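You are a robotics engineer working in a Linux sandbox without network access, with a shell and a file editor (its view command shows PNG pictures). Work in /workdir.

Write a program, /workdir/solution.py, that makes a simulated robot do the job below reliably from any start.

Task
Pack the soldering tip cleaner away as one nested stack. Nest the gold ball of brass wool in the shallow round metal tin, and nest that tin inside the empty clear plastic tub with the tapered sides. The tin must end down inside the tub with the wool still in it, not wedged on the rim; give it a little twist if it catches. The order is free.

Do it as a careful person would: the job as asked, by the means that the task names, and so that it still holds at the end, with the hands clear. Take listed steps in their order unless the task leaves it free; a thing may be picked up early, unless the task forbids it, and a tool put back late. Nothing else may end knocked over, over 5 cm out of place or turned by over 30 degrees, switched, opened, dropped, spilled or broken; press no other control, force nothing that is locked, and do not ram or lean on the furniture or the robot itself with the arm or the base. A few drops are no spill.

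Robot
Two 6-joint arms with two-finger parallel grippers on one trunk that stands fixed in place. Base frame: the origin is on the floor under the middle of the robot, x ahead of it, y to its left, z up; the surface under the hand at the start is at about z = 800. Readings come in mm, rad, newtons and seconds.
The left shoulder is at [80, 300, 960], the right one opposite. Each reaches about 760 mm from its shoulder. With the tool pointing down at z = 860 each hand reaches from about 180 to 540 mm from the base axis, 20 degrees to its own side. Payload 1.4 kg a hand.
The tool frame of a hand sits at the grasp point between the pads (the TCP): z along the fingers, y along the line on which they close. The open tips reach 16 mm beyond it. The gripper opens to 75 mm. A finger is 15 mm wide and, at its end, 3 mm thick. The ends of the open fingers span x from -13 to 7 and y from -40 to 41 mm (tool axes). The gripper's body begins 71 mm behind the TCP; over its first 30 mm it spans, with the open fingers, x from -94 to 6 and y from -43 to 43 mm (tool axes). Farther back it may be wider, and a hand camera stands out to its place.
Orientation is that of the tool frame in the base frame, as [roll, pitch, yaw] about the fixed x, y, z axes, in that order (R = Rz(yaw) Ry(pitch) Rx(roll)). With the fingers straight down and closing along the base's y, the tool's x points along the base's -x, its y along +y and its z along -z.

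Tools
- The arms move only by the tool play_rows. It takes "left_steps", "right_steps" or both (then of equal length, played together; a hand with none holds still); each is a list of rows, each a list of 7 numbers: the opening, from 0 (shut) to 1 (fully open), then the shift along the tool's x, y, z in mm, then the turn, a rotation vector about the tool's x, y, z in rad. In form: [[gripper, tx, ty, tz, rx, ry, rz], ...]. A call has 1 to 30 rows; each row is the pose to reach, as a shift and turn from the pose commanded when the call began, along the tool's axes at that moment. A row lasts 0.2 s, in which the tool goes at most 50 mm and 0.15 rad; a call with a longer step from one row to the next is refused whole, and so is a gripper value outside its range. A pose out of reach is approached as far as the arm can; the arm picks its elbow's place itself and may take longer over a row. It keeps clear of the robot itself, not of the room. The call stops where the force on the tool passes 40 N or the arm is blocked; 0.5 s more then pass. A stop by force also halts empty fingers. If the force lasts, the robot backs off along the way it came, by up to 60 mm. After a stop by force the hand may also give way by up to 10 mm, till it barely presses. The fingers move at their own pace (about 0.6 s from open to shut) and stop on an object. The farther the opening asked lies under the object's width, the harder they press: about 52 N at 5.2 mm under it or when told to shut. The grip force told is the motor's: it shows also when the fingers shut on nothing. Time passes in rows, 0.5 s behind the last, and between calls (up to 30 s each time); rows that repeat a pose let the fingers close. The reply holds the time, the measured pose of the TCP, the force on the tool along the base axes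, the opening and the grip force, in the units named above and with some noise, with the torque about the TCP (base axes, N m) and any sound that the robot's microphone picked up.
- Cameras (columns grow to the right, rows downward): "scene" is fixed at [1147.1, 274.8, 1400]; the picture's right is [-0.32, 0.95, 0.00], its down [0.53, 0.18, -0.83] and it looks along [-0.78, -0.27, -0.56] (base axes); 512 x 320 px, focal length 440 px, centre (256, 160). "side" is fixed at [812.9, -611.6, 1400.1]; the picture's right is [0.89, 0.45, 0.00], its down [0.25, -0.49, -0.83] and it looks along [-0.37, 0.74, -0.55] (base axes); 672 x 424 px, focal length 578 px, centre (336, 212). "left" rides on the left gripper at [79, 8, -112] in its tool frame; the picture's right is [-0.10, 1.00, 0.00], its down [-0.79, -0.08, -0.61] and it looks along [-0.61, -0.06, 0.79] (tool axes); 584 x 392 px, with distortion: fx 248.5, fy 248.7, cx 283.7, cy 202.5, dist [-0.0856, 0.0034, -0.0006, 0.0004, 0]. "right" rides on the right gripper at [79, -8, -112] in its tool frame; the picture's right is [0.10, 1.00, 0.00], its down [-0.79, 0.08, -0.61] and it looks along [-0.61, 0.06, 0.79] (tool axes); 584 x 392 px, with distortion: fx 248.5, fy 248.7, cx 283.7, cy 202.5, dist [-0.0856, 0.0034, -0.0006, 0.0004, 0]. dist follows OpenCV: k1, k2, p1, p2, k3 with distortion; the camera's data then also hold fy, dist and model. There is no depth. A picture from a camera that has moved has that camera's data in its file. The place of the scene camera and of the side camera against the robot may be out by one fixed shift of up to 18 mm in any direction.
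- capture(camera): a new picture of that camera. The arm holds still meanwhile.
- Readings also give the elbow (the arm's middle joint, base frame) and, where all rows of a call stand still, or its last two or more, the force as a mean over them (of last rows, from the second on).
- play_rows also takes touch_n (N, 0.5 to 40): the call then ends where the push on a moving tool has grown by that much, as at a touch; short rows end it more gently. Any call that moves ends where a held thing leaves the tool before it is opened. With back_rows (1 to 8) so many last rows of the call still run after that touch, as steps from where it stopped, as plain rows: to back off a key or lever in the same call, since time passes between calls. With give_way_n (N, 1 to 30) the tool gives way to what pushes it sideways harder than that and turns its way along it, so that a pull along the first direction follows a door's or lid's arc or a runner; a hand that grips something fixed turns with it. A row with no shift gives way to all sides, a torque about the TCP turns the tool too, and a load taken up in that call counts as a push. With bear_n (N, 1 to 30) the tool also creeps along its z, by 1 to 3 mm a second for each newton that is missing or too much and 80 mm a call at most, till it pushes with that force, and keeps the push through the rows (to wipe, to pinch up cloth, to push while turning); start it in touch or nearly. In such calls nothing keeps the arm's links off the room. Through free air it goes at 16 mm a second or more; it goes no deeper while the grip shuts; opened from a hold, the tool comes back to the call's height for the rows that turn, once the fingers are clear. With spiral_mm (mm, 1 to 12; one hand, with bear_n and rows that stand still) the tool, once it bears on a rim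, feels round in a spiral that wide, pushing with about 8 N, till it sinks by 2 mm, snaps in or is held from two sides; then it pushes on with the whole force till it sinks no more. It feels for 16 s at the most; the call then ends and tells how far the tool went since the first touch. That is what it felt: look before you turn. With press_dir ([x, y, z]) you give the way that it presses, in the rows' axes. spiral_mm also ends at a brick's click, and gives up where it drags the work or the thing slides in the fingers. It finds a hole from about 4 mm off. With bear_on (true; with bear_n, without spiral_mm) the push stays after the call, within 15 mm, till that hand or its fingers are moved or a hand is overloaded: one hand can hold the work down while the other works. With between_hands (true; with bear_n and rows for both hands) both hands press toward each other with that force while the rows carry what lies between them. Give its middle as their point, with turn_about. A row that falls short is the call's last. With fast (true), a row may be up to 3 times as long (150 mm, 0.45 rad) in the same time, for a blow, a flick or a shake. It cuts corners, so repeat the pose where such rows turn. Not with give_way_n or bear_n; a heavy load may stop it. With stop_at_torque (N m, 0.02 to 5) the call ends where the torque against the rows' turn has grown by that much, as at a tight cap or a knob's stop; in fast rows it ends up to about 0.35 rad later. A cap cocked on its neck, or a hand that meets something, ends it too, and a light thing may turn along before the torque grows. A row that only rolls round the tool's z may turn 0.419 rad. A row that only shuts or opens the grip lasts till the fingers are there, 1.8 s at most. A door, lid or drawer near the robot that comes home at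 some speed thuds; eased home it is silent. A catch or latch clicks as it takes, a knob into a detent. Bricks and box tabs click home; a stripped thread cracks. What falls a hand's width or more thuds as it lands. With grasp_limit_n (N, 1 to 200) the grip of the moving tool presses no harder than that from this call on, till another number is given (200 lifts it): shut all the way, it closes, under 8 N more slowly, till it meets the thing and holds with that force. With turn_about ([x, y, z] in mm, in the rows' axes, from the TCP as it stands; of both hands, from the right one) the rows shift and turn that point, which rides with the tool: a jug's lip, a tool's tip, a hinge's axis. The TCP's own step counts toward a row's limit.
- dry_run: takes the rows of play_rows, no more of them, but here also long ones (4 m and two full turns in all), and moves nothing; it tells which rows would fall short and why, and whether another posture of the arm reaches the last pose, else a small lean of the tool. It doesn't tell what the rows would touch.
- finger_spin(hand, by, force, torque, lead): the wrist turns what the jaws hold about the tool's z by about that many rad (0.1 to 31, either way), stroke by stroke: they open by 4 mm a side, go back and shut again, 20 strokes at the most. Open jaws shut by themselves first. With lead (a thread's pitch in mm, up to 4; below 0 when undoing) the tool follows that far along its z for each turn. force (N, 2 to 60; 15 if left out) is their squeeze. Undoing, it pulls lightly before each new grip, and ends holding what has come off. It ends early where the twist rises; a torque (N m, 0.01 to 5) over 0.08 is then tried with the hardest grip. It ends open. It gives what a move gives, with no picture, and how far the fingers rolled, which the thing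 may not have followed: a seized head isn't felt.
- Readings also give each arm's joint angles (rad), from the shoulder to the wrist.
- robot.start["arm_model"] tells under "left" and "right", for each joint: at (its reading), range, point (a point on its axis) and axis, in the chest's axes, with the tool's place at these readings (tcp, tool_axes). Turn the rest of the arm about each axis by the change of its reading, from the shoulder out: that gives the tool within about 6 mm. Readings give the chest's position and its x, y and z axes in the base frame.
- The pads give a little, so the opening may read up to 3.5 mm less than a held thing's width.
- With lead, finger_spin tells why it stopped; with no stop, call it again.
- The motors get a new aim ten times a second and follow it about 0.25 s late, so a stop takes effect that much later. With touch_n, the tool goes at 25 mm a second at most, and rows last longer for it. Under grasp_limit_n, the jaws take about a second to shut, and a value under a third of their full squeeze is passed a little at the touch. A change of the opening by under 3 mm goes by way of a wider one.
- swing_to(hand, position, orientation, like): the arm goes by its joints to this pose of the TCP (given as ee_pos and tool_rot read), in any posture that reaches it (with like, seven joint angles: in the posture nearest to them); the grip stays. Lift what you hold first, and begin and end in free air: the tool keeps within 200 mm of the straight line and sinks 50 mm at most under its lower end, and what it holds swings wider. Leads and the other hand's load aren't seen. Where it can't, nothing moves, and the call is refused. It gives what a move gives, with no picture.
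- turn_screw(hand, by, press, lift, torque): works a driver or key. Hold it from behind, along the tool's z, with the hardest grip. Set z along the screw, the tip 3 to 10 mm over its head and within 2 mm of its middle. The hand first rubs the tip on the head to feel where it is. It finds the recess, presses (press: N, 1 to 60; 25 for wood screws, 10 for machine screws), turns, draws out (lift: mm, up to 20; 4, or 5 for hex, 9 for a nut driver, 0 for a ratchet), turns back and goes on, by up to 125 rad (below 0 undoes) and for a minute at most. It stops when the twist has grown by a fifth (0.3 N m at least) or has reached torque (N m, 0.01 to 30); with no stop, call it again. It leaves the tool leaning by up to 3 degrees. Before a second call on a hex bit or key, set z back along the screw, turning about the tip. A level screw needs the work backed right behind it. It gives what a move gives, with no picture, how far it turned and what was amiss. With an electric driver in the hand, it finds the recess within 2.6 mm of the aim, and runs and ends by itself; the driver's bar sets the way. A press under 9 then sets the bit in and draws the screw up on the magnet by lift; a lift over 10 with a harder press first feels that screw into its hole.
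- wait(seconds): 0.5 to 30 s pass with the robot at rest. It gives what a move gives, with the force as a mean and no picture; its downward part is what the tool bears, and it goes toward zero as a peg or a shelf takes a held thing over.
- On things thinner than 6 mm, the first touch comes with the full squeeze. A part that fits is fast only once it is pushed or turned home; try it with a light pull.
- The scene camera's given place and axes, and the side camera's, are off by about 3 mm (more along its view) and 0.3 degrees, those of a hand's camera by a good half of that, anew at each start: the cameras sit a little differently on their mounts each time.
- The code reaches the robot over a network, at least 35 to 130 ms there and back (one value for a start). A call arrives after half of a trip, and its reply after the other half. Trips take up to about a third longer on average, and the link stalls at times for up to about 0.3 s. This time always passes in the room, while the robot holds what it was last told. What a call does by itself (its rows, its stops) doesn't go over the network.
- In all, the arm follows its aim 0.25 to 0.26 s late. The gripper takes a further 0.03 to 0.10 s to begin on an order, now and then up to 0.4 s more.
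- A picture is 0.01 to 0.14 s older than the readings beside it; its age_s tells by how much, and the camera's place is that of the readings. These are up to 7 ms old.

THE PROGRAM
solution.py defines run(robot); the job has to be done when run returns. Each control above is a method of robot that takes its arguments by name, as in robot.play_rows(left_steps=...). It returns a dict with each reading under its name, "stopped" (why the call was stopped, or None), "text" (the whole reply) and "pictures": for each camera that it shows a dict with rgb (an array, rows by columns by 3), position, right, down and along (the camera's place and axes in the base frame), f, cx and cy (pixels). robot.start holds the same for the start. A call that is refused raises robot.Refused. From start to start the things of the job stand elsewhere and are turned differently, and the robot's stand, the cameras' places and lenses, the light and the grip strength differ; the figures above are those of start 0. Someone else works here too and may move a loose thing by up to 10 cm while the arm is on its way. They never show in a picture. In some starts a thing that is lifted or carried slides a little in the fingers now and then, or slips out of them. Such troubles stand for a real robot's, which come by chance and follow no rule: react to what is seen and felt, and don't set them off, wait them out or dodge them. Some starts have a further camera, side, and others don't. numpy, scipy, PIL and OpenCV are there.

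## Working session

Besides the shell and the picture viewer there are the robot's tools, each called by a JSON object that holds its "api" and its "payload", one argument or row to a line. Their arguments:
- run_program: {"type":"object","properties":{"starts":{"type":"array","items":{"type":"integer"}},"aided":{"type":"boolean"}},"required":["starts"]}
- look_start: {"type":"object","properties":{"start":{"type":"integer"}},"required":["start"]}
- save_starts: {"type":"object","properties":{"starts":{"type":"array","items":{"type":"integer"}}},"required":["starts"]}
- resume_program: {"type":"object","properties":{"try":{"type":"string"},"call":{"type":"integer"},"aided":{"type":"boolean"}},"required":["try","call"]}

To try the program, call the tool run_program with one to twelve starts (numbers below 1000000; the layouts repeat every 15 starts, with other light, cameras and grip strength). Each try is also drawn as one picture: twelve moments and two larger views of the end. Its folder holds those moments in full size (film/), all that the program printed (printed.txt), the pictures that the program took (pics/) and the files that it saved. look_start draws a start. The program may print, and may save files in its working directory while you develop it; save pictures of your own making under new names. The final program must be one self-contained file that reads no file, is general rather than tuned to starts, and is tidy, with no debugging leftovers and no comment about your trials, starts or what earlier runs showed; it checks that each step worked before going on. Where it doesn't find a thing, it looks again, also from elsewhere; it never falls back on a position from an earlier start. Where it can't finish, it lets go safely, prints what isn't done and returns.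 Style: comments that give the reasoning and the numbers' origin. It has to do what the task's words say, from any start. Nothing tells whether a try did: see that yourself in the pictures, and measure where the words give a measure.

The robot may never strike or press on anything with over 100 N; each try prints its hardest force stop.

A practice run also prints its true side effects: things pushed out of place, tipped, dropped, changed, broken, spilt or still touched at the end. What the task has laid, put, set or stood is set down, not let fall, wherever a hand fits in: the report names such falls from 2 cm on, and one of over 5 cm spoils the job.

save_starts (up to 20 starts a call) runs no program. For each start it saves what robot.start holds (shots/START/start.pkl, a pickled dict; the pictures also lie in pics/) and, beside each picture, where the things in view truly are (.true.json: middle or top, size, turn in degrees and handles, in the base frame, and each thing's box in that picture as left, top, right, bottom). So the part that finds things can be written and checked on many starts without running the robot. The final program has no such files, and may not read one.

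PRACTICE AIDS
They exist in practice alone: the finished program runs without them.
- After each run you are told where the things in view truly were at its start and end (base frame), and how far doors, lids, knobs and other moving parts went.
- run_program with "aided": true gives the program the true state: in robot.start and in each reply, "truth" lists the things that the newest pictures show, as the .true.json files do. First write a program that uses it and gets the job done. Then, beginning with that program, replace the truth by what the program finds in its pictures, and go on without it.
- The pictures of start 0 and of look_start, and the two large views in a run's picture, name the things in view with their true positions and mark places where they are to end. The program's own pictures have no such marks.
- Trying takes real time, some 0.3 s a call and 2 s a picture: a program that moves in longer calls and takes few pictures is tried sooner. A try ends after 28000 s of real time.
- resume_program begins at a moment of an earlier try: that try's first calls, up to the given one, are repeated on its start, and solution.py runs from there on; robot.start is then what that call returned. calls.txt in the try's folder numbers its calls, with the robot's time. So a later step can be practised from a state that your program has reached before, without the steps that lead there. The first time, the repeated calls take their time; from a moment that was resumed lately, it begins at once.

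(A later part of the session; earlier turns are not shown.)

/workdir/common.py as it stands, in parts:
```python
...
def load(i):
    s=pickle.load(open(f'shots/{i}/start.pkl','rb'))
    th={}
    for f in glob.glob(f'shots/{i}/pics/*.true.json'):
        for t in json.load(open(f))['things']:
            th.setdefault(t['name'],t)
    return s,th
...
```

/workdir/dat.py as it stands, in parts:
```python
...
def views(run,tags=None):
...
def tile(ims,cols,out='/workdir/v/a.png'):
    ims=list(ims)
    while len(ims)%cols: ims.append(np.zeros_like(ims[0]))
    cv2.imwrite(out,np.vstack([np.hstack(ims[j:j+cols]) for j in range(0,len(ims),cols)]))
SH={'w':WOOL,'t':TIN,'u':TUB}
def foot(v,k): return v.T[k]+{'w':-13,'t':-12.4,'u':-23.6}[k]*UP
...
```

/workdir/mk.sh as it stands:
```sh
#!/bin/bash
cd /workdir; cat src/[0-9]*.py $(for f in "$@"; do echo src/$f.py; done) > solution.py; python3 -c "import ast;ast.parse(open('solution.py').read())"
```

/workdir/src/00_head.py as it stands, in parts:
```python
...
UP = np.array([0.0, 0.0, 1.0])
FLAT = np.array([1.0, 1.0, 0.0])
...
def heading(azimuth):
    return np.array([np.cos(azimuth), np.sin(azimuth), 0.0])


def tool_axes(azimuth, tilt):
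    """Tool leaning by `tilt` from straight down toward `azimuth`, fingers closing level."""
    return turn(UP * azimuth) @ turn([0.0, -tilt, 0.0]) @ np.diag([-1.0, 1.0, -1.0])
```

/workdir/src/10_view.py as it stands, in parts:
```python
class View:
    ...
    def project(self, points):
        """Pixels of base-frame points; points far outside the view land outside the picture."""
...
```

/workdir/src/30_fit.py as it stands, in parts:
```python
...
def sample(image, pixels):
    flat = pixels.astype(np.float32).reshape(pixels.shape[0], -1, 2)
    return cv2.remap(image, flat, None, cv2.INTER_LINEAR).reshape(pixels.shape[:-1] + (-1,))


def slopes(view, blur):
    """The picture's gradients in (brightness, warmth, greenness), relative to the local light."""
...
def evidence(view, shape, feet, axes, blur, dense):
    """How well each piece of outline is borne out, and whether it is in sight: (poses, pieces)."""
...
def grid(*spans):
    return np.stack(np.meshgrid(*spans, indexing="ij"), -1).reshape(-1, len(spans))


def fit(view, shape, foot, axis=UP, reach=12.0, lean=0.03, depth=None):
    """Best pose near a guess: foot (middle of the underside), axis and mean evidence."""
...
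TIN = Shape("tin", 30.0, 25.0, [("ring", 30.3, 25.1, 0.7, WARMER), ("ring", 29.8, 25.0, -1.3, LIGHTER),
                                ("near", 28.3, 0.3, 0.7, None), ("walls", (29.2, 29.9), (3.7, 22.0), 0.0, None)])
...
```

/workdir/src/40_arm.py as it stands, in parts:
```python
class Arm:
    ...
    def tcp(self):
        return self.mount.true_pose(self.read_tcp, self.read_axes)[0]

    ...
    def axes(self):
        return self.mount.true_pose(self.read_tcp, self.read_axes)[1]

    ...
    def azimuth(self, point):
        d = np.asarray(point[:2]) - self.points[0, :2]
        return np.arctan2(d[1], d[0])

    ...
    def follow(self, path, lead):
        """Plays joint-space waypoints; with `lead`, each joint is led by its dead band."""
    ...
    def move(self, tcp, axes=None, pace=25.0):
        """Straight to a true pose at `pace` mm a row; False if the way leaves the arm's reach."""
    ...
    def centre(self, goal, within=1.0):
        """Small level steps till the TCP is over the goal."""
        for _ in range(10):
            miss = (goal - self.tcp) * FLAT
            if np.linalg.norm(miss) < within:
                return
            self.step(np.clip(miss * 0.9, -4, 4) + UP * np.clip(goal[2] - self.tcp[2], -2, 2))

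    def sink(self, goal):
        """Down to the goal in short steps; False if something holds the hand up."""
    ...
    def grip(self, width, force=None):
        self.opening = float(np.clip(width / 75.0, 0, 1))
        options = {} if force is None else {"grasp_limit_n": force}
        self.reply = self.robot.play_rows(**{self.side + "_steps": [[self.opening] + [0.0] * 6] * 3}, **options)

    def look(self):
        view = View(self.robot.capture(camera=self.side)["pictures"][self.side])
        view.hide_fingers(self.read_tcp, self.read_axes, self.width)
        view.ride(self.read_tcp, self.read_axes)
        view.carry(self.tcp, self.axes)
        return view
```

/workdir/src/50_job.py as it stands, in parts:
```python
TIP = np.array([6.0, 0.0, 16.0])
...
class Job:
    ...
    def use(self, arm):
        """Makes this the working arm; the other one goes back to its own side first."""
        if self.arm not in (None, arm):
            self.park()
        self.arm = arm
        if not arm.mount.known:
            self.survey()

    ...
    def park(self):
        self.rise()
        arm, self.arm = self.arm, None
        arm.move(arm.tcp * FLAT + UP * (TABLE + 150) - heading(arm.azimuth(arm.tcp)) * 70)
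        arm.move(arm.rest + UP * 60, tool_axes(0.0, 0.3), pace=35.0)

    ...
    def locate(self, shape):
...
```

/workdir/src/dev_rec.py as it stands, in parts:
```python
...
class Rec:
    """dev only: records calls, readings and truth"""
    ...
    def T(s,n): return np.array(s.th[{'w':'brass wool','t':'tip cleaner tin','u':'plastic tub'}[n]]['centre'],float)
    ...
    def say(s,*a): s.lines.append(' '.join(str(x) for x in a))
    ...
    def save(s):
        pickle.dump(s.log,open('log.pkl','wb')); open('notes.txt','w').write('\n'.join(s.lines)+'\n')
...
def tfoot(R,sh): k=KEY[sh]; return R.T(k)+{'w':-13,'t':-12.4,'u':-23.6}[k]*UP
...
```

```bash
cd /workdir; cat > src/exp7.py <<'E'

def _find(s,views,sh):
    R=s.robot
    if len(views)>1: return tfoot(R,sh)
    f,a,w=fit(views[0],sh,tfoot(R,sh),reach=16); s.fitted(views[0],sh,f,a,w)
    return f if w>0.15 else None
Job.find=_find
Job.plausible=lambda s,v,sh,f: np.linalg.norm(f-tfoot(s.robot,sh))<20
def run(robot):
  R=Rec(robot); R.lines=[]
  try:
    j=Job(R); R.capture(camera='scene')
    arm=j.arms[0 if R.T('t')[1]>0 else 1]; j.use(arm); j.locate(TIN)
    tilt=np.radians(42 if arm.side=='left' else 33)
    az=arm.azimuth(j.places[TIN]); axes=tool_axes(az,tilt); h=heading(az)
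    arm.move(j.places[TIN]+UP*60-axes@TIP,axes); j.follow(arm.look(),TIN)
    for force in (25,10):
      for fwd in (0,5,-5):
        for up in (19,16,13,10,7):
          try:
            arm.move(j.places[TIN]+UP*36+h*fwd-axes@TIP,axes,pace=10)
            j.tag('above'); j.follow(arm.look(),TIN)
            g=j.places[TIN]+h*fwd-arm.axes@TIP
            arm.centre(g*FLAT+UP*arm.tcp[2],1.0); arm.sink(g+UP*up)
            j.tag('pre'); j.follow(arm.look(),TIN); t0=R.T('t')
            d=arm.tcp+arm.axes@TIP-j.places[TIN]
            arm.grip(0,force); w=arm.width
            j.tag('grip'); v=arm.look(); f,a,_=fit(v,TIN,j.places[TIN],reach=6); e=arm.tcp+arm.axes@TIP-f; t1=R.T('t')
            z0=arm.tcp[2]; out='ok'
            try: arm.move(arm.tcp+UP*14,pace=7)
            except Trouble: out='SLIP'
            j.tag('lift'); v=arm.look()
            R.say('F',force,'aim',up,fwd,'pre %.1f %.1f'%(d[2],d@h),'post %.1f %.1f'%(e[2],e@h),'w',w,arm.width,'moved',t1-t0,out,'rose %.0f %.0f'%(arm.tcp[2]-z0,R.T('t')[2]-t1[2]),R.th['tip cleaner tin']['tilt'])
            arm.sink(arm.tcp*FLAT+UP*(z0+1)); arm.grip(75)
          except Trouble as t: R.say('TROUBLE',t); arm.grip(75)
    j.park()
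  finally: R.save()
E
./mk.sh dev_rec exp7
```

```text
(no output)
```

{"api": "run_program", "payload": {
  "starts": [5,3],
  "aided": true
}}

```text
start 5: the program ran to its end; ended at 640 s after 705 calls; force stops 0; side effects: none; picture: runs/014_start5/film.png
truly, at the start (base frame, mm): brass wool middle [663.0, -47.0, 813.0], turned 5.0 degrees; tip cleaner tin middle [572.0, 135.0, 812.0], turned 83.0 degrees; plastic tub middle [692.0, 173.0, 824.0], turned -137.0 degrees; cleaning brush middle [565.0, -330.0, 817.0], turned -78.0 degrees; rechargeable battery middle [558.0, 376.0, 828.0], turned -15.0 degrees; rechargeable battery middle [560.0, 398.0, 828.0], turned -38.0 degrees; repair form pad middle [579.0, 276.0, 803.0], turned -97.0 degrees; rechargeable battery middle [561.0, 419.0, 828.0], turned -61.0 degrees; terminal block middle [575.0, -190.0, 813.0], turned -97.0 degrees; battery rack middle [562.0, 430.0, 808.0], turned -94.0 degrees; rechargeable battery middle [563.0, 441.0, 828.0], turned -84.0 degrees; rechargeable battery middle [564.0, 462.0, 828.0], turned -107.0 degrees; rechargeable battery middle [566.0, 484.0, 828.0], turned -130.0 degrees; lid middle [660.0, -300.0, 847.0], turned -120.0 degrees; flux jar middle [660.0, -300.0, 825.0], turned -120.0 degrees; kitchen scale middle [608.0, -520.0, 809.0], turned 0.0 degrees
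truly, at the end (base frame, mm): brass wool middle [663.0, -47.0, 813.0], turned 5.0 degrees; tip cleaner tin middle [578.0, 107.0, 812.0], turned 87.0 degrees; plastic tub middle [677.0, 87.0, 824.0], turned -137.0 degrees; cleaning brush middle [565.0, -330.0, 817.0], turned -78.0 degrees; rechargeable battery middle [558.0, 376.0, 828.0], turned -15.0 degrees; terminal block middle [575.0, -190.0, 813.0], turned -97.0 degrees; rechargeable battery middle [560.0, 398.0, 828.0], turned -38.0 degrees; rechargeable battery middle [561.0, 419.0, 828.0], turned -61.0 degrees; repair form pad middle [579.0, 276.0, 803.0], turned -97.0 degrees; rechargeable battery middle [563.0, 441.0, 828.0], turned -84.0 degrees; battery rack middle [562.0, 430.0, 808.0], turned -94.0 degrees; lid middle [660.0, -300.0, 847.0], turned -120.0 degrees; rechargeable battery middle [564.0, 462.0, 828.0], turned -107.0 degrees; flux jar middle [660.0, -300.0, 825.0], turned -120.0 degrees; kitchen scale middle [608.0, -520.0, 809.0], turned 0.0 degrees; radio board middle [585.0, -65.0, 809.0], turned -114.0 degrees
truly, parts that move: pouch zip slides from 0 (shut) to 110 (open) mm: 0 at the start, 0 to 0 on the way, 0 at the end; cross-head terminal screw turns from 0 (shut) to 340 (open) degrees: 0 at the start, 0 to 0 on the way, 0 at the end; slotted terminal screw turns from 0 (shut) to 340 (open) degrees: 0 at the start, 0 to 0 on the way, 0 at the end

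start 3: the program ran to its end; ended at 634 s after 703 calls; force stops 0; side effects: parts tub was pushed out of place; picture: runs/014_start3/film.png
truly, at the start (base frame, mm): brass wool middle [626.0, 77.0, 813.0], turned -163.0 degrees; tip cleaner tin middle [620.0, -50.0, 812.0], turned 90.0 degrees; plastic tub middle [608.0, -173.0, 824.0], turned 43.0 degrees; orange-ringed screwdriver bit middle [418.0, -328.0, 815.0], turned 46.0 degrees; yellow-ringed screwdriver bit middle [424.0, -334.0, 815.0], turned 46.0 degrees; green-ringed screwdriver bit middle [444.0, -289.0, 815.0], turned 46.0 degrees; black-ringed screwdriver bit middle [430.0, -340.0, 815.0], turned 46.0 degrees; cross-head screwdriver middle [400.0, -233.0, 813.0], turned 45.0 degrees; fuse box lid middle [353.0, 368.0, 840.0], turned to -0.0 degrees (shut 0.0, open 110.0); sticky note middle [467.0, -280.0, 824.0], turned 46.0 degrees; white-ringed screwdriver bit middle [468.0, -312.0, 815.0], turned 46.0 degrees; fuse box middle [353.0, 368.0, 827.0], turned 0.0 degrees; bit case lid middle [468.0, -272.0, 821.0], turned to -0.0 degrees (shut 0.0, open 150.0); bit case middle [466.0, -271.0, 810.0], turned 46.0 degrees; wire offcut middle [361.0, -359.0, 800.0], turned 90.0 degrees; pump plunger middle [328.0, 252.0, 807.0], slid to -0.0 (shut 0.0, open 18.0)
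truly, at the end (base frame, mm): brass wool middle [626.0, 77.0, 813.0], turned -163.0 degrees; tip cleaner tin middle [605.0, -175.0, 812.0], turned 99.0 degrees; plastic tub middle [531.0, -178.0, 824.0], turned 38.0 degrees; fuse box lid middle [353.0, 368.0, 840.0], turned to -0.0 degrees (shut 0.0, open 110.0); fuse box middle [353.0, 368.0, 827.0], turned 0.0 degrees; pump plunger middle [328.0, 252.0, 807.0], slid to -0.0 (shut 0.0, open 18.0); ratchet screwdriver middle [336.0, 329.0, 828.0], turned 9.0 degrees; soldering iron middle [380.0, 216.0, 817.0], turned 10.0 degrees; soldering iron rest middle [464.0, 236.0, 817.0], turned 7.0 degrees; sticky note middle [444.0, -300.0, 824.0], turned 50.0 degrees; soldering iron switch middle [327.0, 206.0, 820.0], slid to -0.0 (shut 0.0, open 6.0); bit case lid middle [445.0, -292.0, 821.0], turned to -0.0 degrees (shut 0.0, open 150.0); wire cap middle [339.0, 212.0, 802.0], turned 90.0 degrees; multimeter dial middle [378.0, 438.0, 861.0], turned to 0.0 degrees (shut 0.0, open 180.0); orange-ringed screwdriver bit middle [398.0, -351.0, 815.0], turned 50.0 degrees; cross-head screwdriver middle [400.0, -233.0, 813.0], turned 45.0 degrees
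truly, parts that move: fuse box lid turns from 0 (shut) to 110 (open) degrees: -0 at the start, -0 to -0 on the way, -0 at the end; bit case lid turns from 0 (shut) to 150 (open) degrees: -0 at the start, -0 to -0 on the way, -0 at the end; pump plunger slides from 0 (shut) to 18 (open) mm: -0 at the start, -0 to -0 on the way, -0 at the end; soldering iron switch slides from 0 (shut) to 6 (open) mm: -0 at the start, -0 to -0 on the way, -0 at the end; multimeter dial turns from 0 (shut) to 180 (open) degrees: 0 at the start, 0 to 0 on the way, 0 at the end; heat-sink clip jaw turns from 0 (shut) to 22 (open) degrees: -0 at the start, -0 to -0 on the way, -0 at the end; bit case latch turns from 0 (shut) to 75 (open) degrees: 0 at the start, 0 to 0 on the way, 0 at the end; pouch zip slides from 0 (shut) to 110 (open) mm: 0 at the start, 0 to 0 on the way, 0 at the end
```

```bash
cd /workdir; for s in 5 3; do echo == $s; grep -v '^    ' runs/014_start$s/notes.txt | cut -c1-150; done
```

```text
== 5
mount left [-0.6 -0.5  0.5] 796.0
F 25 aim 19 0 pre 19.1 -2.8 post 19.0 -3.7 w 57.2 33.8 moved [2. 0. 0.] SLIP rose 12 0 0
TROUBLE the left arm was stopped: stopped in row 1 (left hand): the held thing left the tool; the commanded pose is now the measured one
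F 25 aim 16 0 pre 16.9 -1.2 post 15.5 -0.8 w 57.2 57.0 moved [-1. -2.  1.] ok rose 6 0 0
F 25 aim 13 0 pre 15.3 -1.2 post 14.1 -1.3 w 57.2 57.2 moved [ 1. -2.  1.] ok rose 10 9 1
F 25 aim 10 0 pre 38.0 3.2 post 34.9 2.3 w 0.0 0.0 moved [0. 0. 0.] ok rose 17 0 0
F 25 aim 7 0 pre 8.3 -2.9 post 7.7 -1.8 w 57.5 57.5 moved [ 0. -2.  1.] ok rose 8 6 1
F 25 aim 19 5 pre 18.3 3.2 post 17.5 4.7 w 57.2 57.2 moved [-1. -1.  1.] ok rose 8 6 1
F 25 aim 16 5 pre 17.0 2.6 post 15.1 2.5 w 57.5 57.5 moved [-1. -2.  0.] ok rose 8 7 1
F 25 aim 13 5 pre 38.2 8.7 post 37.0 7.5 w 0.0 0.0 moved [0. 0. 0.] ok rose 15 0 0
F 25 aim 10 5 pre 8.3 1.8 post 8.1 3.9 w 57.5 57.5 moved [0. 0. 1.] ok rose 6 4 1
F 25 aim 7 5 pre 8.7 2.3 post 7.5 1.6 w 57.8 57.8 moved [ 0. -2.  1.] ok rose 7 6 1
F 25 aim 19 -5 pre 20.7 -5.5 post 19.8 -5.2 w 57.2 57.2 moved [-1. -1.  1.] ok rose 7 5 1
F 25 aim 16 -5 pre 16.5 -6.9 post 15.3 -6.5 w 57.0 57.0 moved [ 0. -1.  1.] ok rose 9 8 1
F 25 aim 13 -5 pre 36.8 -2.2 post 36.6 -2.5 w 0.0 0.0 moved [0. 0. 0.] ok rose 19 0 0
F 25 aim 10 -5 pre 9.8 -6.7 post 10.0 -6.6 w 57.5 57.5 moved [ 0. -1.  1.] ok rose 7 6 1
F 25 aim 7 -5 pre 9.0 -6.5 post 8.9 -6.3 w 57.5 57.5 moved [-1. -2.  0.] ok rose 6 5 1
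F 10 aim 19 0 pre 33.8 1.1 post 32.3 -0.1 w 0.0 0.0 moved [0. 0. 0.] ok rose 16 0 0
F 10 aim 16 0 pre 16.1 -1.7 post 13.9 -1.4 w 57.5 57.5 moved [ 0. -2.  0.] ok rose 9 8 1
F 10 aim 13 0 pre 14.4 -2.4 post 14.1 -0.4 w 57.5 57.5 moved [0. 0. 1.] ok rose 6 5 1
F 10 aim 10 0 pre 10.7 -2.6 post 8.9 -2.2 w 57.8 57.8 moved [-1. -1.  0.] ok rose 7 7 1
F 10 aim 7 0 pre 6.7 -4.1 post 6.6 -2.5 w 57.8 57.8 moved [ 0. -2.  0.] ok rose 6 5 2
F 10 aim 19 5 pre 20.1 2.4 post 19.4 3.6 w 57.2 57.2 moved [0. 0. 0.] ok rose 6 5 1
F 10 aim 16 5 pre 37.2 6.9 post 33.5 6.4 w 0.8 0.8 moved [0. 0. 0.] ok rose 15 0 0
F 10 aim 13 5 pre 14.4 3.4 post 13.4 5.0 w 57.5 57.5 moved [ 0. -1.  0.] ok rose 7 9 1
F 10 aim 10 5 pre 12.5 3.6 post 10.5 3.6 w 57.8 57.8 moved [0. 0. 0.] ok rose 9 8 1
F 10 aim 7 5 pre 7.8 3.4 post 6.0 2.2 w 57.8 57.8 moved [ 0. -2.  0.] ok rose 10 9 1
F 10 aim 19 -5 pre 44.3 -2.1 post 43.8 -2.3 w 0.0 0.0 moved [0. 0. 0.] ok rose 16 0 0
F 10 aim 16 -5 pre 16.7 -7.4 post 14.5 -6.6 w 57.5 57.5 moved [ 0. -3.  0.] ok rose 8 7 1
F 10 aim 13 -5 pre 5.3 17.6 post 8.6 8.4 w 58.0 58.0 moved [ 0.  2. -3.] ok rose 7 6 1
F 10 aim 10 -5 pre 9.5 -8.2 post 7.9 -5.7 w 57.8 57.8 moved [0. 1. 1.] ok rose 8 6 1
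F 10 aim 7 -5 pre 9.4 -5.8 post 9.2 -5.0 w 57.8 57.8 moved [ 0. -2.  1.] ok rose 6 4 1
== 3
mount right [2.3 1.7 1.2] 800.5
F 25 aim 19 0 pre 17.8 2.8 post 15.5 -0.2 w 58.5 58.5 moved [ 2. -3.  0.] ok rose 10 10 1
F 25 aim 16 0 pre 17.3 -0.2 post 13.2 -1.3 w 58.5 58.5 moved [-1. -1.  1.] ok rose 13 12 1
F 25 aim 13 0 pre 11.6 0.8 post 7.2 1.3 w 58.9 58.9 moved [-1. -2.  1.] ok rose 11 10 1
F 25 aim 10 0 pre 9.2 -0.2 post 8.6 -0.9 w 58.9 58.9 moved [ 0. -1.  0.] ok rose 8 7 1
F 25 aim 7 0 pre 8.3 1.9 post 7.0 1.3 w 58.9 58.9 moved [ 2. -3.  1.] ok rose 9 8 1
F 25 aim 19 5 pre 18.0 4.9 post 13.6 2.3 w 58.5 58.5 moved [ 0. -1.  1.] ok rose 10 10 1
F 25 aim 16 5 pre 13.4 6.1 post 12.3 7.0 w 58.1 57.3 moved [ 1. -3.  1.] ok rose 12 10 2
F 25 aim 13 5 pre 13.0 3.9 post 10.9 3.6 w 57.7 57.7 moved [ 1. -2.  1.] ok rose 14 13 0
F 25 aim 10 5 pre 33.4 8.2 post 26.5 5.8 w 0.0 0.0 moved [0. 0. 0.] ok rose 13 0 0
F 25 aim 7 5 pre 5.9 4.7 post 1.4 3.5 w 57.7 57.7 moved [ 1. -3.  0.] ok rose 15 14 1
F 25 aim 19 -5 pre 17.4 -4.2 post 17.3 -4.4 w 57.3 57.3 moved [ 1. -2.  1.] ok rose 11 10 1
F 25 aim 16 -5 pre 13.3 -2.4 post 12.1 -5.8 w 57.3 57.3 moved [ 1. -3.  1.] ok rose 6 5 2
F 25 aim 13 -5 pre 13.2 -5.0 post 12.9 -6.2 w 57.3 57.3 moved [ 0. -2.  1.] ok rose 6 4 1
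F 25 aim 10 -5 pre 9.4 -0.4 post 9.2 -1.6 w 57.3 57.3 moved [ 1. -2.  0.] ok rose 6 5 2
F 25 aim 7 -5 pre 7.9 -4.3 post 7.8 -4.7 w 57.3 57.3 moved [ 1. -2.  1.] ok rose 6 4 1
F 10 aim 19 0 pre 16.1 -1.8 post 14.3 -1.5 w 57.7 57.7 moved [ 1. -2.  0.] ok rose 4 4 1
F 10 aim 16 0 pre 14.5 -0.7 post 14.6 -1.1 w 57.7 57.7 moved [ 0. -1.  1.] ok rose 11 10 0
F 10 aim 13 0 pre 11.8 1.1 post 10.6 1.8 w 57.7 57.7 moved [ 1. -3.  1.] ok rose 9 7 1
F 10 aim 10 0 pre 10.7 1.8 post 5.7 1.4 w 57.7 57.7 moved [ 1. -1.  1.] ok rose 7 5 1
F 10 aim 7 0 pre 6.8 0.6 post 1.6 3.2 w 57.7 57.7 moved [ 1. -1.  1.] ok rose 9 7 1
F 10 aim 19 5 pre 19.6 5.1 post 14.9 4.5 w 57.3 57.3 moved [ 2. -2.  1.] ok rose 8 6 1
F 10 aim 16 5 pre 18.1 7.1 post 17.5 7.0 w 57.7 57.7 moved [ 1. -2.  0.] ok rose 7 6 1
F 10 aim 13 5 pre 9.5 4.2 post 6.9 0.2 w 57.7 57.7 moved [ 1. -2.  1.] ok rose 6 5 1
F 10 aim 10 5 pre 12.9 4.4 post 9.7 5.1 w 57.7 57.7 moved [ 1. -1.  1.] ok rose 6 5 1
F 10 aim 7 5 pre 8.6 5.4 post 8.1 4.8 w 57.7 57.7 moved [ 1. -3.  0.] ok rose 9 8 1
F 10 aim 19 -5 pre 21.5 -4.3 post 20.9 -6.3 w 57.3 57.3 moved [ 1. -2.  0.] ok rose 7 4 8
F 10 aim 16 -5 pre 16.8 -3.5 post 13.4 5.1 w 57.3 57.3 moved [2. 0. 0.] ok rose 6 0 0
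TROUBLE the right arm was stopped: stopped in row 1 (right hand): the held thing left the tool; the commanded pose is now the measured one
F 10 aim 13 -5 pre 14.5 1.0 post 15.8 -9.5 w 57.7 57.7 moved [ 1. -2.  0.] ok rose 7 6 3
F 10 aim 10 -5 pre 12.5 3.9 post 9.4 6.1 w 57.7 57.7 moved [0. 1. 0.] ok rose 4 3 3
F 10 aim 7 -5 pre 9.3 5.5 post 10.7 -3.0 w 57.7 57.7 moved [ 1. -3.  1.] ok rose 3 1 3
```

```bash
cd /workdir; cat > t3.py <<'E'
import pickle,sys,numpy as np
np.set_printoptions(linewidth=200,suppress=True,precision=0)
for r in sys.argv[1:]:
    L=pickle.load(open('runs/'+r+'/log.pkl','rb')); last={}
    for i,e in enumerate(L):
        for k,x in e['truth'].items():
            if 'centre' not in x: continue
            c=np.array(x['centre'],float)
            if k in last and np.linalg.norm(c-last[k])>(12 if 'tin' in k else 4) and k in('brass wool','tip cleaner tin','plastic tub','bit case'):
                rp=[l['reply'] for l in L[:i+1] if 'left_ee_pos' in l['reply']][-1]
                print(r,i,e['tag'],k,last[k],c,'L',np.array(rp['left_ee_pos']),'R',np.array(rp['right_ee_pos']))
            last[k]=c
E
python3 t3.py 014_start5 014_start3
```

```text
014_start5 48 lift plastic tub [692. 173. 824.] [684. 124. 824.] L [568. 137. 846.] R [ 398. -300.  885.]
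014_start5 49 above plastic tub [684. 124. 824.] [682. 116. 824.] L [568. 137. 846.] R [ 398. -300.  885.]
014_start5 50 above plastic tub [682. 116. 824.] [677.  87. 824.] L [569. 136. 851.] R [ 398. -300.  885.]
014_start5 70 lift tip cleaner tin [574. 133. 826.] [574. 132. 812.] L [568. 137. 835.] R [ 398. -300.  884.]
014_start5 279 lift tip cleaner tin [572. 124. 825.] [572. 123. 812.] L [562. 129. 836.] R [ 397. -300.  884.]
014_start5 585 lift tip cleaner tin [575. 109. 824.] [575. 110. 812.] L [576. 112. 826.] R [ 397. -300.  884.]
014_start3 13 tin far tip cleaner tin [620. -50. 812.] [639. -96. 812.] L [397. 303. 885.] R [614. -58. 877.]
014_start3 31 lift tip cleaner tin [641. -99. 824.] [641. -98. 812.] L [396. 303. 885.] R [ 636. -103.  848.]
014_start3 45 grip tip cleaner tin [640. -99. 813.] [ 638. -100.  825.] L [396. 303. 885.] R [ 633. -106.  848.]
014_start3 177 grip tip cleaner tin [ 640. -114.  813.] [ 639. -114.  826.] L [396. 303. 885.] R [ 637. -118.  848.]
014_start3 182 lift tip cleaner tin [ 641. -113.  826.] [ 642. -113.  812.] L [396. 303. 885.] R [ 638. -118.  847.]
014_start3 212 grip tip cleaner tin [ 643. -116.  812.] [ 641. -117.  826.] L [396. 303. 885.] R [ 640. -120.  838.]
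014_start3 329 pre plastic tub [ 579. -183.  824.] [ 576. -180.  824.] L [396. 303. 885.] R [ 628. -138.  829.]
014_start3 401 grip plastic tub [ 576. -180.  824.] [ 571. -175.  825.] L [396. 303. 885.] R [ 628. -144.  841.]
014_start3 453 grip plastic tub [ 571. -175.  824.] [ 564. -170.  824.] L [396. 303. 885.] R [ 624. -149.  834.]
014_start3 473 grip plastic tub [ 564. -170.  824.] [ 559. -166.  824.] L [396. 303. 885.] R [ 627. -149.  845.]
014_start3 634 pre plastic tub [ 555. -164.  824.] [ 553. -169.  824.] L [396. 303. 885.] R [ 620. -170.  834.]
014_start3 636 grip tip cleaner tin [ 627. -163.  812.] [ 617. -166.  818.] L [396. 303. 885.] R [ 612. -172.  841.]
014_start3 636 grip plastic tub [ 553. -169.  824.] [ 547. -169.  824.] L [396. 303. 885.] R [ 612. -172.  841.]
014_start3 662 pre plastic tub [ 547. -169.  824.] [ 546. -173.  824.] L [396. 303. 885.] R [ 616. -171.  831.]
014_start3 664 grip tip cleaner tin [ 621. -165.  812.] [ 610. -169.  815.] L [396. 303. 885.] R [ 607. -174.  835.]
014_start3 664 grip plastic tub [ 546. -173.  824.] [ 540. -174.  824.] L [396. 303. 885.] R [ 607. -174.  835.]
014_start3 694 grip plastic tub [ 537. -177.  824.] [ 531. -178.  824.] L [396. 303. 885.] R [ 601. -180.  833.]
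```

View /workdir/runs/014_start3/film.png

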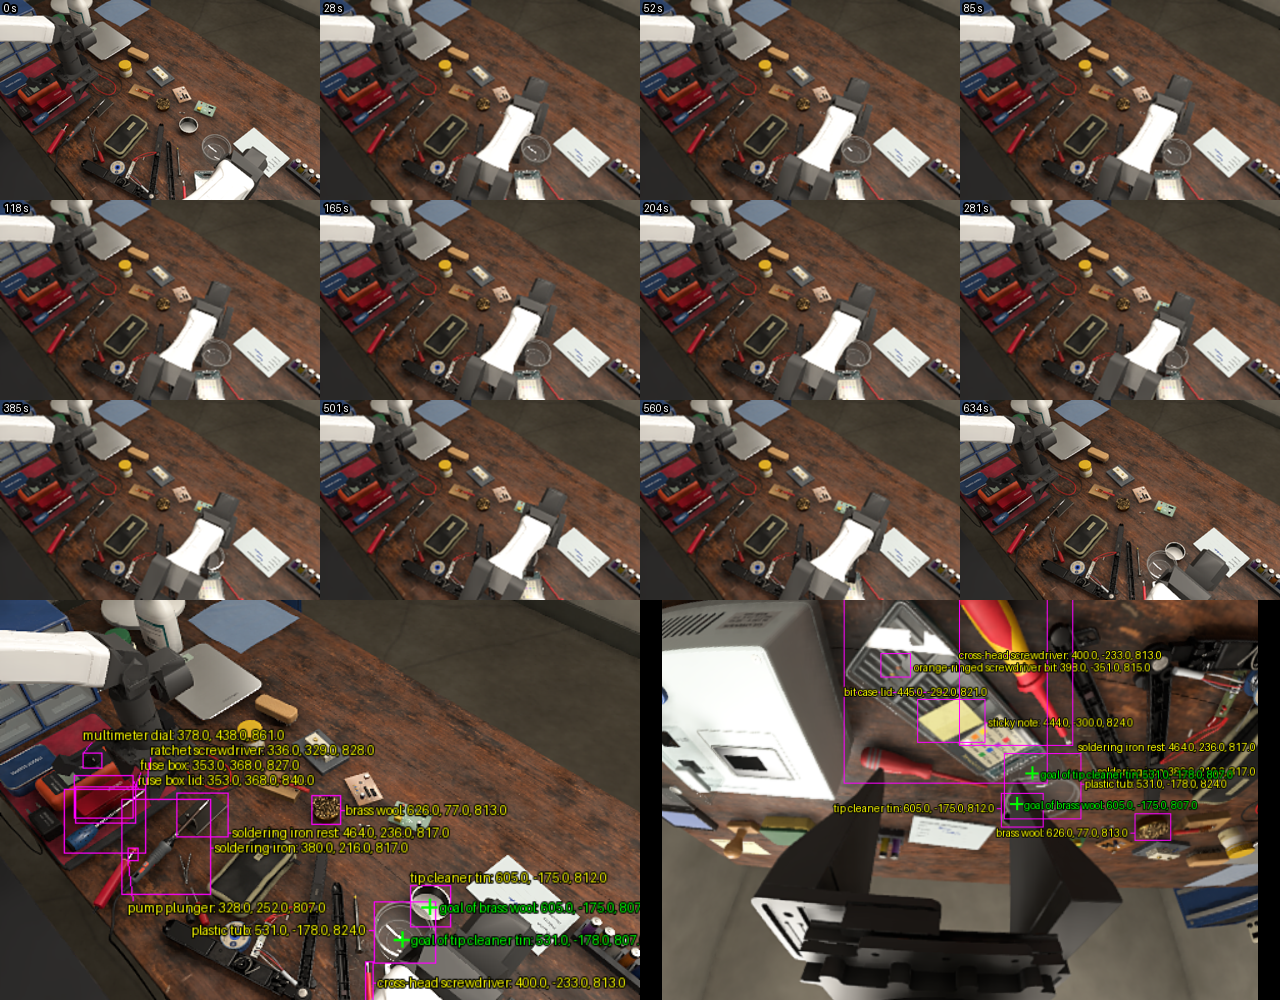

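```bash
cd /workdir; python3 - <<'E'
import pickle,numpy as np
L=pickle.load(open('runs/013_start5/log.pkl','rb'))
for i,e in enumerate(L):
    if e['tag'] in('tin grip',) or (e['name']=='play_rows' and 'grasp_limit_n' in e['kw']):
        r=e['reply']; print(i,e['tag'],e['name'],r.get('time'),r.get('left_ee_pos'),r.get('left_gripper_width'),r.get('left_grasp_force'),r.get('stopped'))
        if i>125: break
E
cat > solution.py <<'E'
import numpy as np
from scipy.spatial.transform import Rotation
def run(robot):
    r=robot.play_rows(left_steps=[[0,0,0,0,0,0,0]])
    for k in range(14):
        A=Rotation.from_euler('xyz',r['left_tool_rot']).as_matrix()
        r=robot.play_rows(left_steps=[[0,*map(float,A.T@[0,0,5.0]),0,0,0]])
        t=r['truth']; t=t['things'] if isinstance(t,dict) else t
        print(r['left_ee_pos'],r['left_gripper_width'],r['left_grasp_force'],[(x['centre'],x['tilt']) for x in t if x['name']=='tip cleaner tin'],r['stopped'] and 'STOP')
        if r['stopped']: break
E
sed -n 100,112p runs/013_start5/calls.txt
```

```text
37 wool pick 0 play_rows 38.4 [393.9, 303.1, 889.3] 75.0 0.1 None
95 tin pick 0 play_rows 103.8 [569.2, 140.7, 822.7] 57.5 20.8 None
96 tin grip capture None None None None None
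97 tin grip play_rows 106.7 [570.4, 141.4, 852.5] 33.5 0.0 stopped in row 5 (left hand): the held thing left the tool; the commanded pose is now the measured one
126 tin pick 0 play_rows 138.7 [563.3, 139.0, 823.6] 57.2 25.2 None
100 110.0 s play_rows
101 113.1 s play_rows
102 114.6 s play_rows
103 114.7 s capture
104 116.7 s play_rows
105 116.8 s capture
106 118.4 s play_rows
107 120.8 s play_rows
108 120.8 s capture
109 122.9 s play_rows
110 123.0 s capture
111 124.2 s play_rows
112 125.0 s play_rows
```

{"api": "resume_program", "payload": {
  "try": "013_start5",
  "call": 96,
  "aided": true
}}

```text
start 5: the program ran to its end; ended at 111 s after 8 calls; force stops 0; side effects: none; picture: runs/015_start5/film.png
truly, at the start (base frame, mm): brass wool middle [663.0, -47.0, 813.0], turned 5.0 degrees; tip cleaner tin middle [572.0, 135.0, 812.0], turned 83.0 degrees; plastic tub middle [692.0, 173.0, 824.0], turned -137.0 degrees; cleaning brush middle [565.0, -330.0, 817.0], turned -78.0 degrees; rechargeable battery middle [558.0, 376.0, 828.0], turned -15.0 degrees; rechargeable battery middle [560.0, 398.0, 828.0], turned -38.0 degrees; repair form pad middle [579.0, 276.0, 803.0], turned -97.0 degrees; rechargeable battery middle [561.0, 419.0, 828.0], turned -61.0 degrees; terminal block middle [575.0, -190.0, 813.0], turned -97.0 degrees; battery rack middle [562.0, 430.0, 808.0], turned -94.0 degrees; rechargeable battery middle [563.0, 441.0, 828.0], turned -84.0 degrees; rechargeable battery middle [564.0, 462.0, 828.0], turned -107.0 degrees; rechargeable battery middle [566.0, 484.0, 828.0], turned -130.0 degrees; lid middle [660.0, -300.0, 847.0], turned -120.0 degrees; flux jar middle [660.0, -300.0, 825.0], turned -120.0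 degrees; kitchen scale middle [608.0, -520.0, 809.0], turned 0.0 degrees
truly, at the end (base frame, mm): brass wool middle [563.0, 140.0, 817.0], turned 28.0 degrees; tip cleaner tin middle [564.0, 140.0, 812.0], turned 87.0 degrees; plastic tub middle [692.0, 173.0, 824.0], turned -137.0 degrees; lamp driver board middle [575.0, 40.0, 809.0], turned -71.0 degrees; repair form pad middle [579.0, 276.0, 803.0], turned -97.0 degrees; sooted glass fuse middle [646.0, -8.0, 803.0], turned -55.0 degrees; radio board middle [585.0, -65.0, 809.0], turned -114.0 degrees; cleaning brush middle [565.0, -330.0, 817.0], turned -78.0 degrees; rechargeable battery middle [558.0, 376.0, 828.0], turned -15.0 degrees; precision screwdriver middle [794.0, 109.0, 805.0], turned -134.0 degrees; terminal block middle [575.0, -190.0, 813.0], turned -97.0 degrees; rechargeable battery middle [560.0, 398.0, 828.0], turned -38.0 degrees; rechargeable battery middle [561.0, 419.0, 828.0], turned -61.0 degrees; lid middle [660.0, -300.0, 847.0], turned -120.0 degrees; hair straightener middle [837.0, 61.0, 808.0], turned -142.0 degrees; battery rack middle [562.0, 430.0, 808.0], turned -94.0 degrees
truly, parts that move: pouch zip slides from 0 (shut) to 110 (open) mm: 0 at the start, 0 to 0 on the way, 0 at the end; tool pouch lid turns from 0 (shut) to 160 (open) degrees: -0 at the start, -0 to -0 on the way, -0 at the end; bit case lid turns from 0 (shut) to 150 (open) degrees: -0 at the start, -0 to -0 on the way, -0 at the end
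[569.5, 140.6, 822.9] 57.5 21.1 [([574.0, 136.0, 813.0], 0)] None
[569.3, 140.2, 823.0] 57.5 21.0 [([574.0, 136.0, 813.0], 0)] None
[567.5, 140.9, 823.5] 57.5 20.1 [([572.0, 137.0, 813.0], 1)] None
[563.8, 142.4, 824.6] 57.5 21.0 [([568.0, 138.0, 813.0], 2)] None
[560.5, 143.4, 826.6] 57.5 20.6 [([565.0, 140.0, 815.0], 3)] None
[560.2, 143.6, 830.6] 57.5 20.6 [([564.0, 140.0, 819.0], 3)] None
[563.2, 142.8, 841.4] 30.0 0.1 [([564.0, 140.0, 812.0], 0)] STOP
```

```bash
cd /workdir; cat > solution.py <<'E'
import numpy as np
from scipy.spatial.transform import Rotation
def run(robot):
    r=robot.play_rows(left_steps=[[0,0,0,0,0,0,0]]*3,grasp_limit_n=200)
    for k in range(22):
        A=Rotation.from_euler('xyz',r['left_tool_rot']).as_matrix()
        r=robot.play_rows(left_steps=[[0,*map(float,A.T@[0,0,5.0 if k<4 else 2.0]),0,0,0]])
        t=r['truth']; t=t['things'] if isinstance(t,dict) else t
        if k>3: print(r['left_ee_pos'][2],r['left_gripper_width'],r['left_grasp_force'],[(x['centre'][2],x['tilt']) for x in t if x['name']=='tip cleaner tin'],r['stopped'] and 'STOP')
        if r['stopped']: break
E
```

```text
(no output)
```

{"api": "resume_program", "payload": {
  "try": "013_start5",
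  "call": 96,
  "aided": true
}}

```text
start 5: the program ran to its end; ended at 114 s after 12 calls; force stops 0; side effects: none; picture: runs/016_start5/film.png
truly, at the start (base frame, mm): brass wool middle [663.0, -47.0, 813.0], turned 5.0 degrees; tip cleaner tin middle [572.0, 135.0, 812.0], turned 83.0 degrees; plastic tub middle [692.0, 173.0, 824.0], turned -137.0 degrees; cleaning brush middle [565.0, -330.0, 817.0], turned -78.0 degrees; rechargeable battery middle [558.0, 376.0, 828.0], turned -15.0 degrees; rechargeable battery middle [560.0, 398.0, 828.0], turned -38.0 degrees; repair form pad middle [579.0, 276.0, 803.0], turned -97.0 degrees; rechargeable battery middle [561.0, 419.0, 828.0], turned -61.0 degrees; terminal block middle [575.0, -190.0, 813.0], turned -97.0 degrees; battery rack middle [562.0, 430.0, 808.0], turned -94.0 degrees; rechargeable battery middle [563.0, 441.0, 828.0], turned -84.0 degrees; rechargeable battery middle [564.0, 462.0, 828.0], turned -107.0 degrees; rechargeable battery middle [566.0, 484.0, 828.0], turned -130.0 degrees; lid middle [660.0, -300.0, 847.0], turned -120.0 degrees; flux jar middle [660.0, -300.0, 825.0], turned -120.0 degrees; kitchen scale middle [608.0, -520.0, 809.0], turned 0.0 degrees
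truly, at the end (base frame, mm): brass wool middle [567.0, 141.0, 817.0], turned 28.0 degrees; tip cleaner tin middle [567.0, 141.0, 812.0], turned 88.0 degrees; plastic tub middle [692.0, 173.0, 824.0], turned -137.0 degrees; lamp driver board middle [575.0, 40.0, 809.0], turned -71.0 degrees; repair form pad middle [579.0, 276.0, 803.0], turned -97.0 degrees; sooted glass fuse middle [646.0, -8.0, 803.0], turned -55.0 degrees; radio board middle [585.0, -65.0, 809.0], turned -114.0 degrees; cleaning brush middle [565.0, -330.0, 817.0], turned -78.0 degrees; rechargeable battery middle [558.0, 376.0, 828.0], turned -15.0 degrees; precision screwdriver middle [794.0, 109.0, 805.0], turned -134.0 degrees; terminal block middle [575.0, -190.0, 813.0], turned -97.0 degrees; rechargeable battery middle [560.0, 398.0, 828.0], turned -38.0 degrees; rechargeable battery middle [561.0, 419.0, 828.0], turned -61.0 degrees; lid middle [660.0, -300.0, 847.0], turned -120.0 degrees; hair straightener middle [837.0, 61.0, 808.0], turned -142.0 degrees; battery rack middle [562.0, 430.0, 808.0], turned -94.0 degrees
truly, parts that move: pouch zip slides from 0 (shut) to 110 (open) mm: 0 at the start, 0 to 0 on the way, 0 at the end
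825.2 57.0 51.3 [(814.0, 2)] None
825.3 57.0 51.1 [(814.0, 2)] None
827.1 57.0 51.2 [(815.0, 3)] None
828.5 57.0 51.4 [(817.0, 3)] None
831.5 57.0 51.6 [(820.0, 2)] None
833.7 58.0 0.0 [(812.0, 0)] None
841.3 0.0 38.6 [(812.0, 0)] STOP
```

```bash
cd /workdir; cat > t4.py <<'E'
from dat import *
vs=views('runs/013_start2',['survey'])
tile([(255*(v.rgb[::-1,::-1,::-1]/255.)**.7).astype(np.uint8) for v in vs[:4]],2)
for v in vs: print(v.place, v.axes[:,2]*100)
E
python3 t4.py
```

```text
[ 308.1 -270.7 1053.7] [ 84.9  26.7 -45.7]
[ 364.5 -189.9 1043.6] [ 81.1  40.4 -42.3]
[ 396.  -222.6  975.7] [ 84.6  41.8 -33. ]
[ 389.1 -309.4  982.8] [ 83.5  47.6 -27.5]
[ 308.7  272.2 1051.6] [ 85.4 -29.  -43.2]
[ 364.9  191.4 1040.1] [ 81.3 -43.2 -39.2]
[398.7 223.2 978.1] [ 84.2 -44.9 -29.9]
[390.1 309.6 989.2] [ 83.2 -49.3 -25.6]
```

View /workdir/v/a.png

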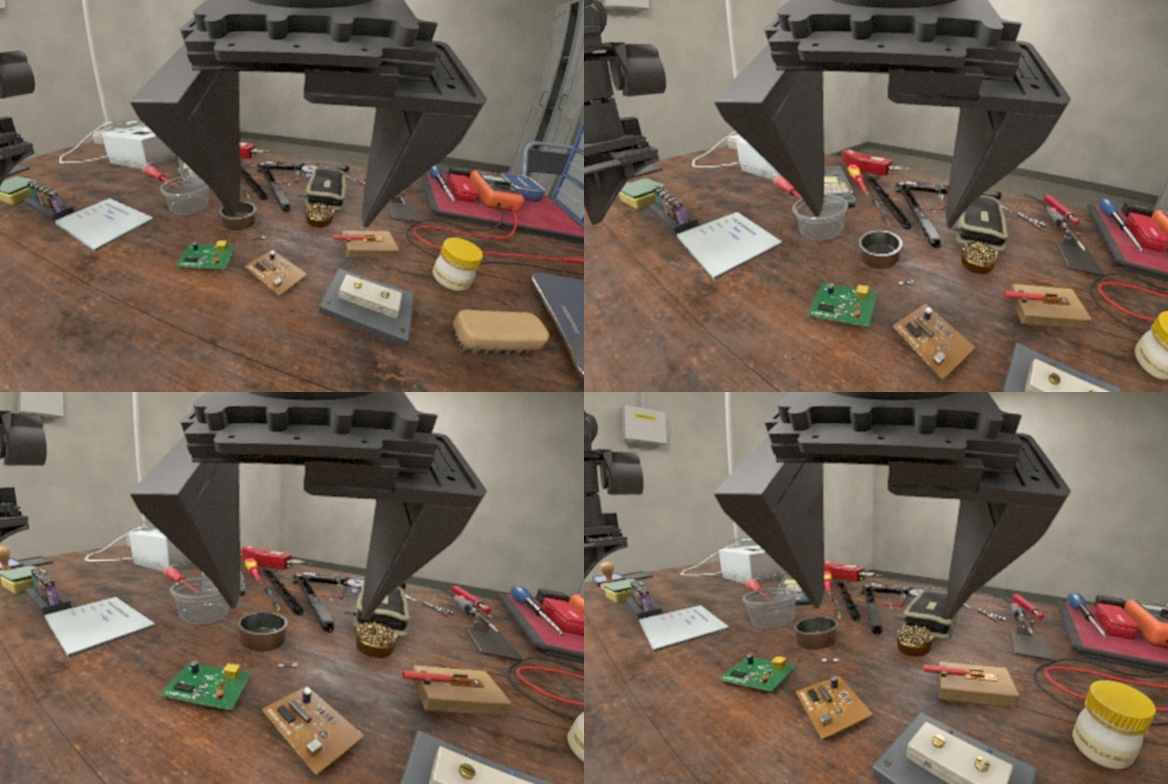

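```bash
cd /workdir; cat > src/35_find.py <<'E'


def tints(view):
    """Per pixel, from 0 to 1: how much it looks like brass wool, and how colourless it is."""
    if "tints" not in view.cache:
        by_x, by_y = (image[..., 0] for image in slopes(view, 0.7))
        xx, yy, xy = (cv2.GaussianBlur(image, (0, 0), 2.0) for image in (by_x * by_x, by_y * by_y, by_x * by_y))
        speckle = np.sqrt(np.maximum(0, (xx + yy) / 2 - np.sqrt((xx - yy) ** 2 / 4 + xy * xy)))
        red, green, blue = np.moveaxis(cv2.GaussianBlur(view.rgb.astype(np.float32), (0, 0), 1.5), 2, 0)
        colour = (red - blue) / (red + 2)
        hue = (green - blue) / np.maximum(red - blue, 1)
        brass = ramp(speckle, 0.05, 0.12) * ramp(colour, 0.2, 0.35) * ramp(hue, 0.35, 0.5) * ramp(hue, 0.95, 0.8)
        view.cache["tints"] = np.dstack([brass, ramp(np.abs(colour), 0.42, 0.25)]).astype(np.float32)
    return view.cache["tints"]


def ramp(value, zero, one):
    return np.clip((value - zero) / (one - zero), 0, 1)


def disc(radius, height):
    spots = grid(np.linspace(-1, 1, 7), np.linspace(-1, 1, 7), [0])
    return spots[np.sum(spots * spots, 1) <= 1] * radius + UP * height


def tint_share(view, points, channel):
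    """Mean tint over those of the points (..., n, 3) that are in sight."""
    pixels = view.project(points)
    seen = sample(view.free, pixels)[..., 0]
    return np.sum(sample(tints(view), pixels)[..., channel] * seen, -1) / np.maximum(seen.sum(-1), seen.shape[-1] / 3)
E
cat > t5.py <<'E'
from dat import *
def maps(v,sh,G):
    out=[];sn=[]
    for f in np.array_split(G,len(G)//2500+1):
        w,s=evidence(v,sh,f,np.broadcast_to(UP,f.shape),1.0,3)
        out.append((w*s).sum(1)/np.maximum(s.sum(1),s.shape[1]*.6)); sn.append(s.mean(1))
    return np.concatenate(out),np.concatenate(sn)
xs,ys=np.arange(480,790,3.),np.arange(-300,301,3.)
for r in sys.argv[1:]:
    allv=views('runs/'+r,['survey'])
    for b in range(0,len(allv),4):
        vs=allv[b:b+4]; G=grid(xs,ys,[799.])
        ims=[]
        for k,sh in SH.items():
            t0=time.time()
            M=[cv2.dilate(maps(v,sh,G)[0].reshape(len(xs),-1).astype(np.float32),np.ones((3,3))) for v in vs]
            m=np.mean(M,0)
            P=disc(*{'w':(19,26),'t':(22,25),'u':(30,25)}[k])
            C=np.mean([tint_share(v,G[:,None]+P,0 if k=='w' else 1).reshape(len(xs),-1) for v in vs],0)
            T=foot(vs[-1],k); d=np.linalg.norm((G-T)[:,:2],axis=1).reshape(m.shape)
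            i=np.argmax(np.where(d<14,m,0)); o=np.argmax(np.where(d>25,m,0))
            s=m*(0.3+0.7*C); j=np.argmax(np.where(d>25,s,0))
            print(r,vs[0].side,k,'true %.2f c%.2f'%(m.flat[i],C.flat[i]),'false %.2f c%.2f'%(m.flat[o],C.flat[o]),G[o][:2],'| comb %.2f / %.2f'%(s[d<14].max(),s.flat[j]),G[j][:2],'load' if np.linalg.norm(vs[-1].T['w']-vs[-1].T['t'])<9 else '',round(time.time()-t0,1))
E
python3 t5.py 013_start1 013_start2 013_start3 013_start5
```

```text
013_start1 right w true 0.15 c0.79 false 0.31 c0.98 [627. -72.] | comb 0.13 / 0.31 [627. -72.]  2.1
013_start1 right t true 0.22 c0.83 false 0.25 c0.97 [591.  24.] | comb 0.19 / 0.25 [591.  24.]  5.3
013_start1 right u true 0.15 c0.95 false 0.16 c1.00 [624. 153.] | comb 0.14 / 0.16 [624. 153.]  6.5
013_start1 left w true 0.07 c0.41 false 0.18 c1.00 [585.  57.] | comb 0.05 / 0.18 [588.  57.] load 1.9
013_start1 left t true 0.11 c0.00 false 0.17 c0.19 [ 708. -252.] | comb 0.03 / 0.14 [786. -39.] load 5.7
013_start1 left u true 0.13 c1.00 false 0.14 c1.00 [618. 183.] | comb 0.13 / 0.14 [618. 183.] load 6.4
013_start2 right w true 0.34 c0.99 false 0.24 c0.00 [522. 267.] | comb 0.34 / 0.17 [ 663. -198.]  1.7
013_start2 right t true 0.28 c0.96 false 0.15 c0.96 [618. -72.] | comb 0.27 / 0.14 [618. -72.]  4.6
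013_start2 right u true 0.20 c0.98 false 0.17 c1.00 [630.  51.] | comb 0.20 / 0.17 [630.  51.]  5.7
013_start2 left w true 0.07 c0.98 false 0.21 c0.99 [615. -21.] | comb 0.07 / 0.21 [621. -21.] load 1.8
013_start2 left t true 0.12 c0.01 false 0.15 c0.32 [ 735. -297.] | comb 0.05 / 0.13 [786. 219.] load 5.0
013_start2 left u true 0.21 c1.00 false 0.14 c1.00 [621.  90.] | comb 0.21 / 0.14 [621.  90.] load 4.8
013_start3 right w true 0.24 c0.85 false 0.24 c0.98 [615.  54.] | comb 0.21 / 0.23 [615.  54.]  1.2
013_start3 right t true 0.27 c1.00 false 0.15 c0.05 [534. 255.] | comb 0.27 / 0.14 [498.  75.]  4.0
013_start3 right u true 0.20 c0.97 false 0.11 c0.44 [651. -42.] | comb 0.20 / 0.08 [ 588. -189.]  4.1
013_start3 left w true 0.33 c0.61 false 0.27 c0.00 [606. -30.] | comb 0.24 / 0.13 [606.  93.]  1.2
013_start3 left t true 0.22 c1.00 false 0.18 c1.00 [609. -27.] | comb 0.22 / 0.18 [609. -27.]  4.3
013_start3 left u true 0.07 c1.00 false 0.12 c1.00 [642. -69.] | comb 0.07 / 0.12 [642. -69.]  4.6
013_start5 right w true 0.14 c0.61 false 0.30 c0.92 [642. -63.] | comb 0.10 / 0.29 [642. -63.]  1.5
013_start5 right t true 0.20 c0.90 false 0.24 c0.82 [558. 114.] | comb 0.18 / 0.21 [558. 114.]  3.8
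013_start5 right u true 0.07 c0.42 false 0.13 c0.72 [672. 144.] | comb 0.05 / 0.11 [546. 225.]  4.2
013_start5 left w true 0.14 c0.57 false 0.19 c0.02 [771. -48.] | comb 0.10 / 0.14 [549. 147.] load 1.2
013_start5 left t true 0.19 c0.02 false 0.15 c0.15 [ 738. -237.] | comb 0.06 / 0.13 [780. -51.] load 3.9
013_start5 left u true 0.08 c1.00 false 0.12 c1.00 [669. 183.] | comb 0.08 / 0.12 [669. 183.] load 4.3
```

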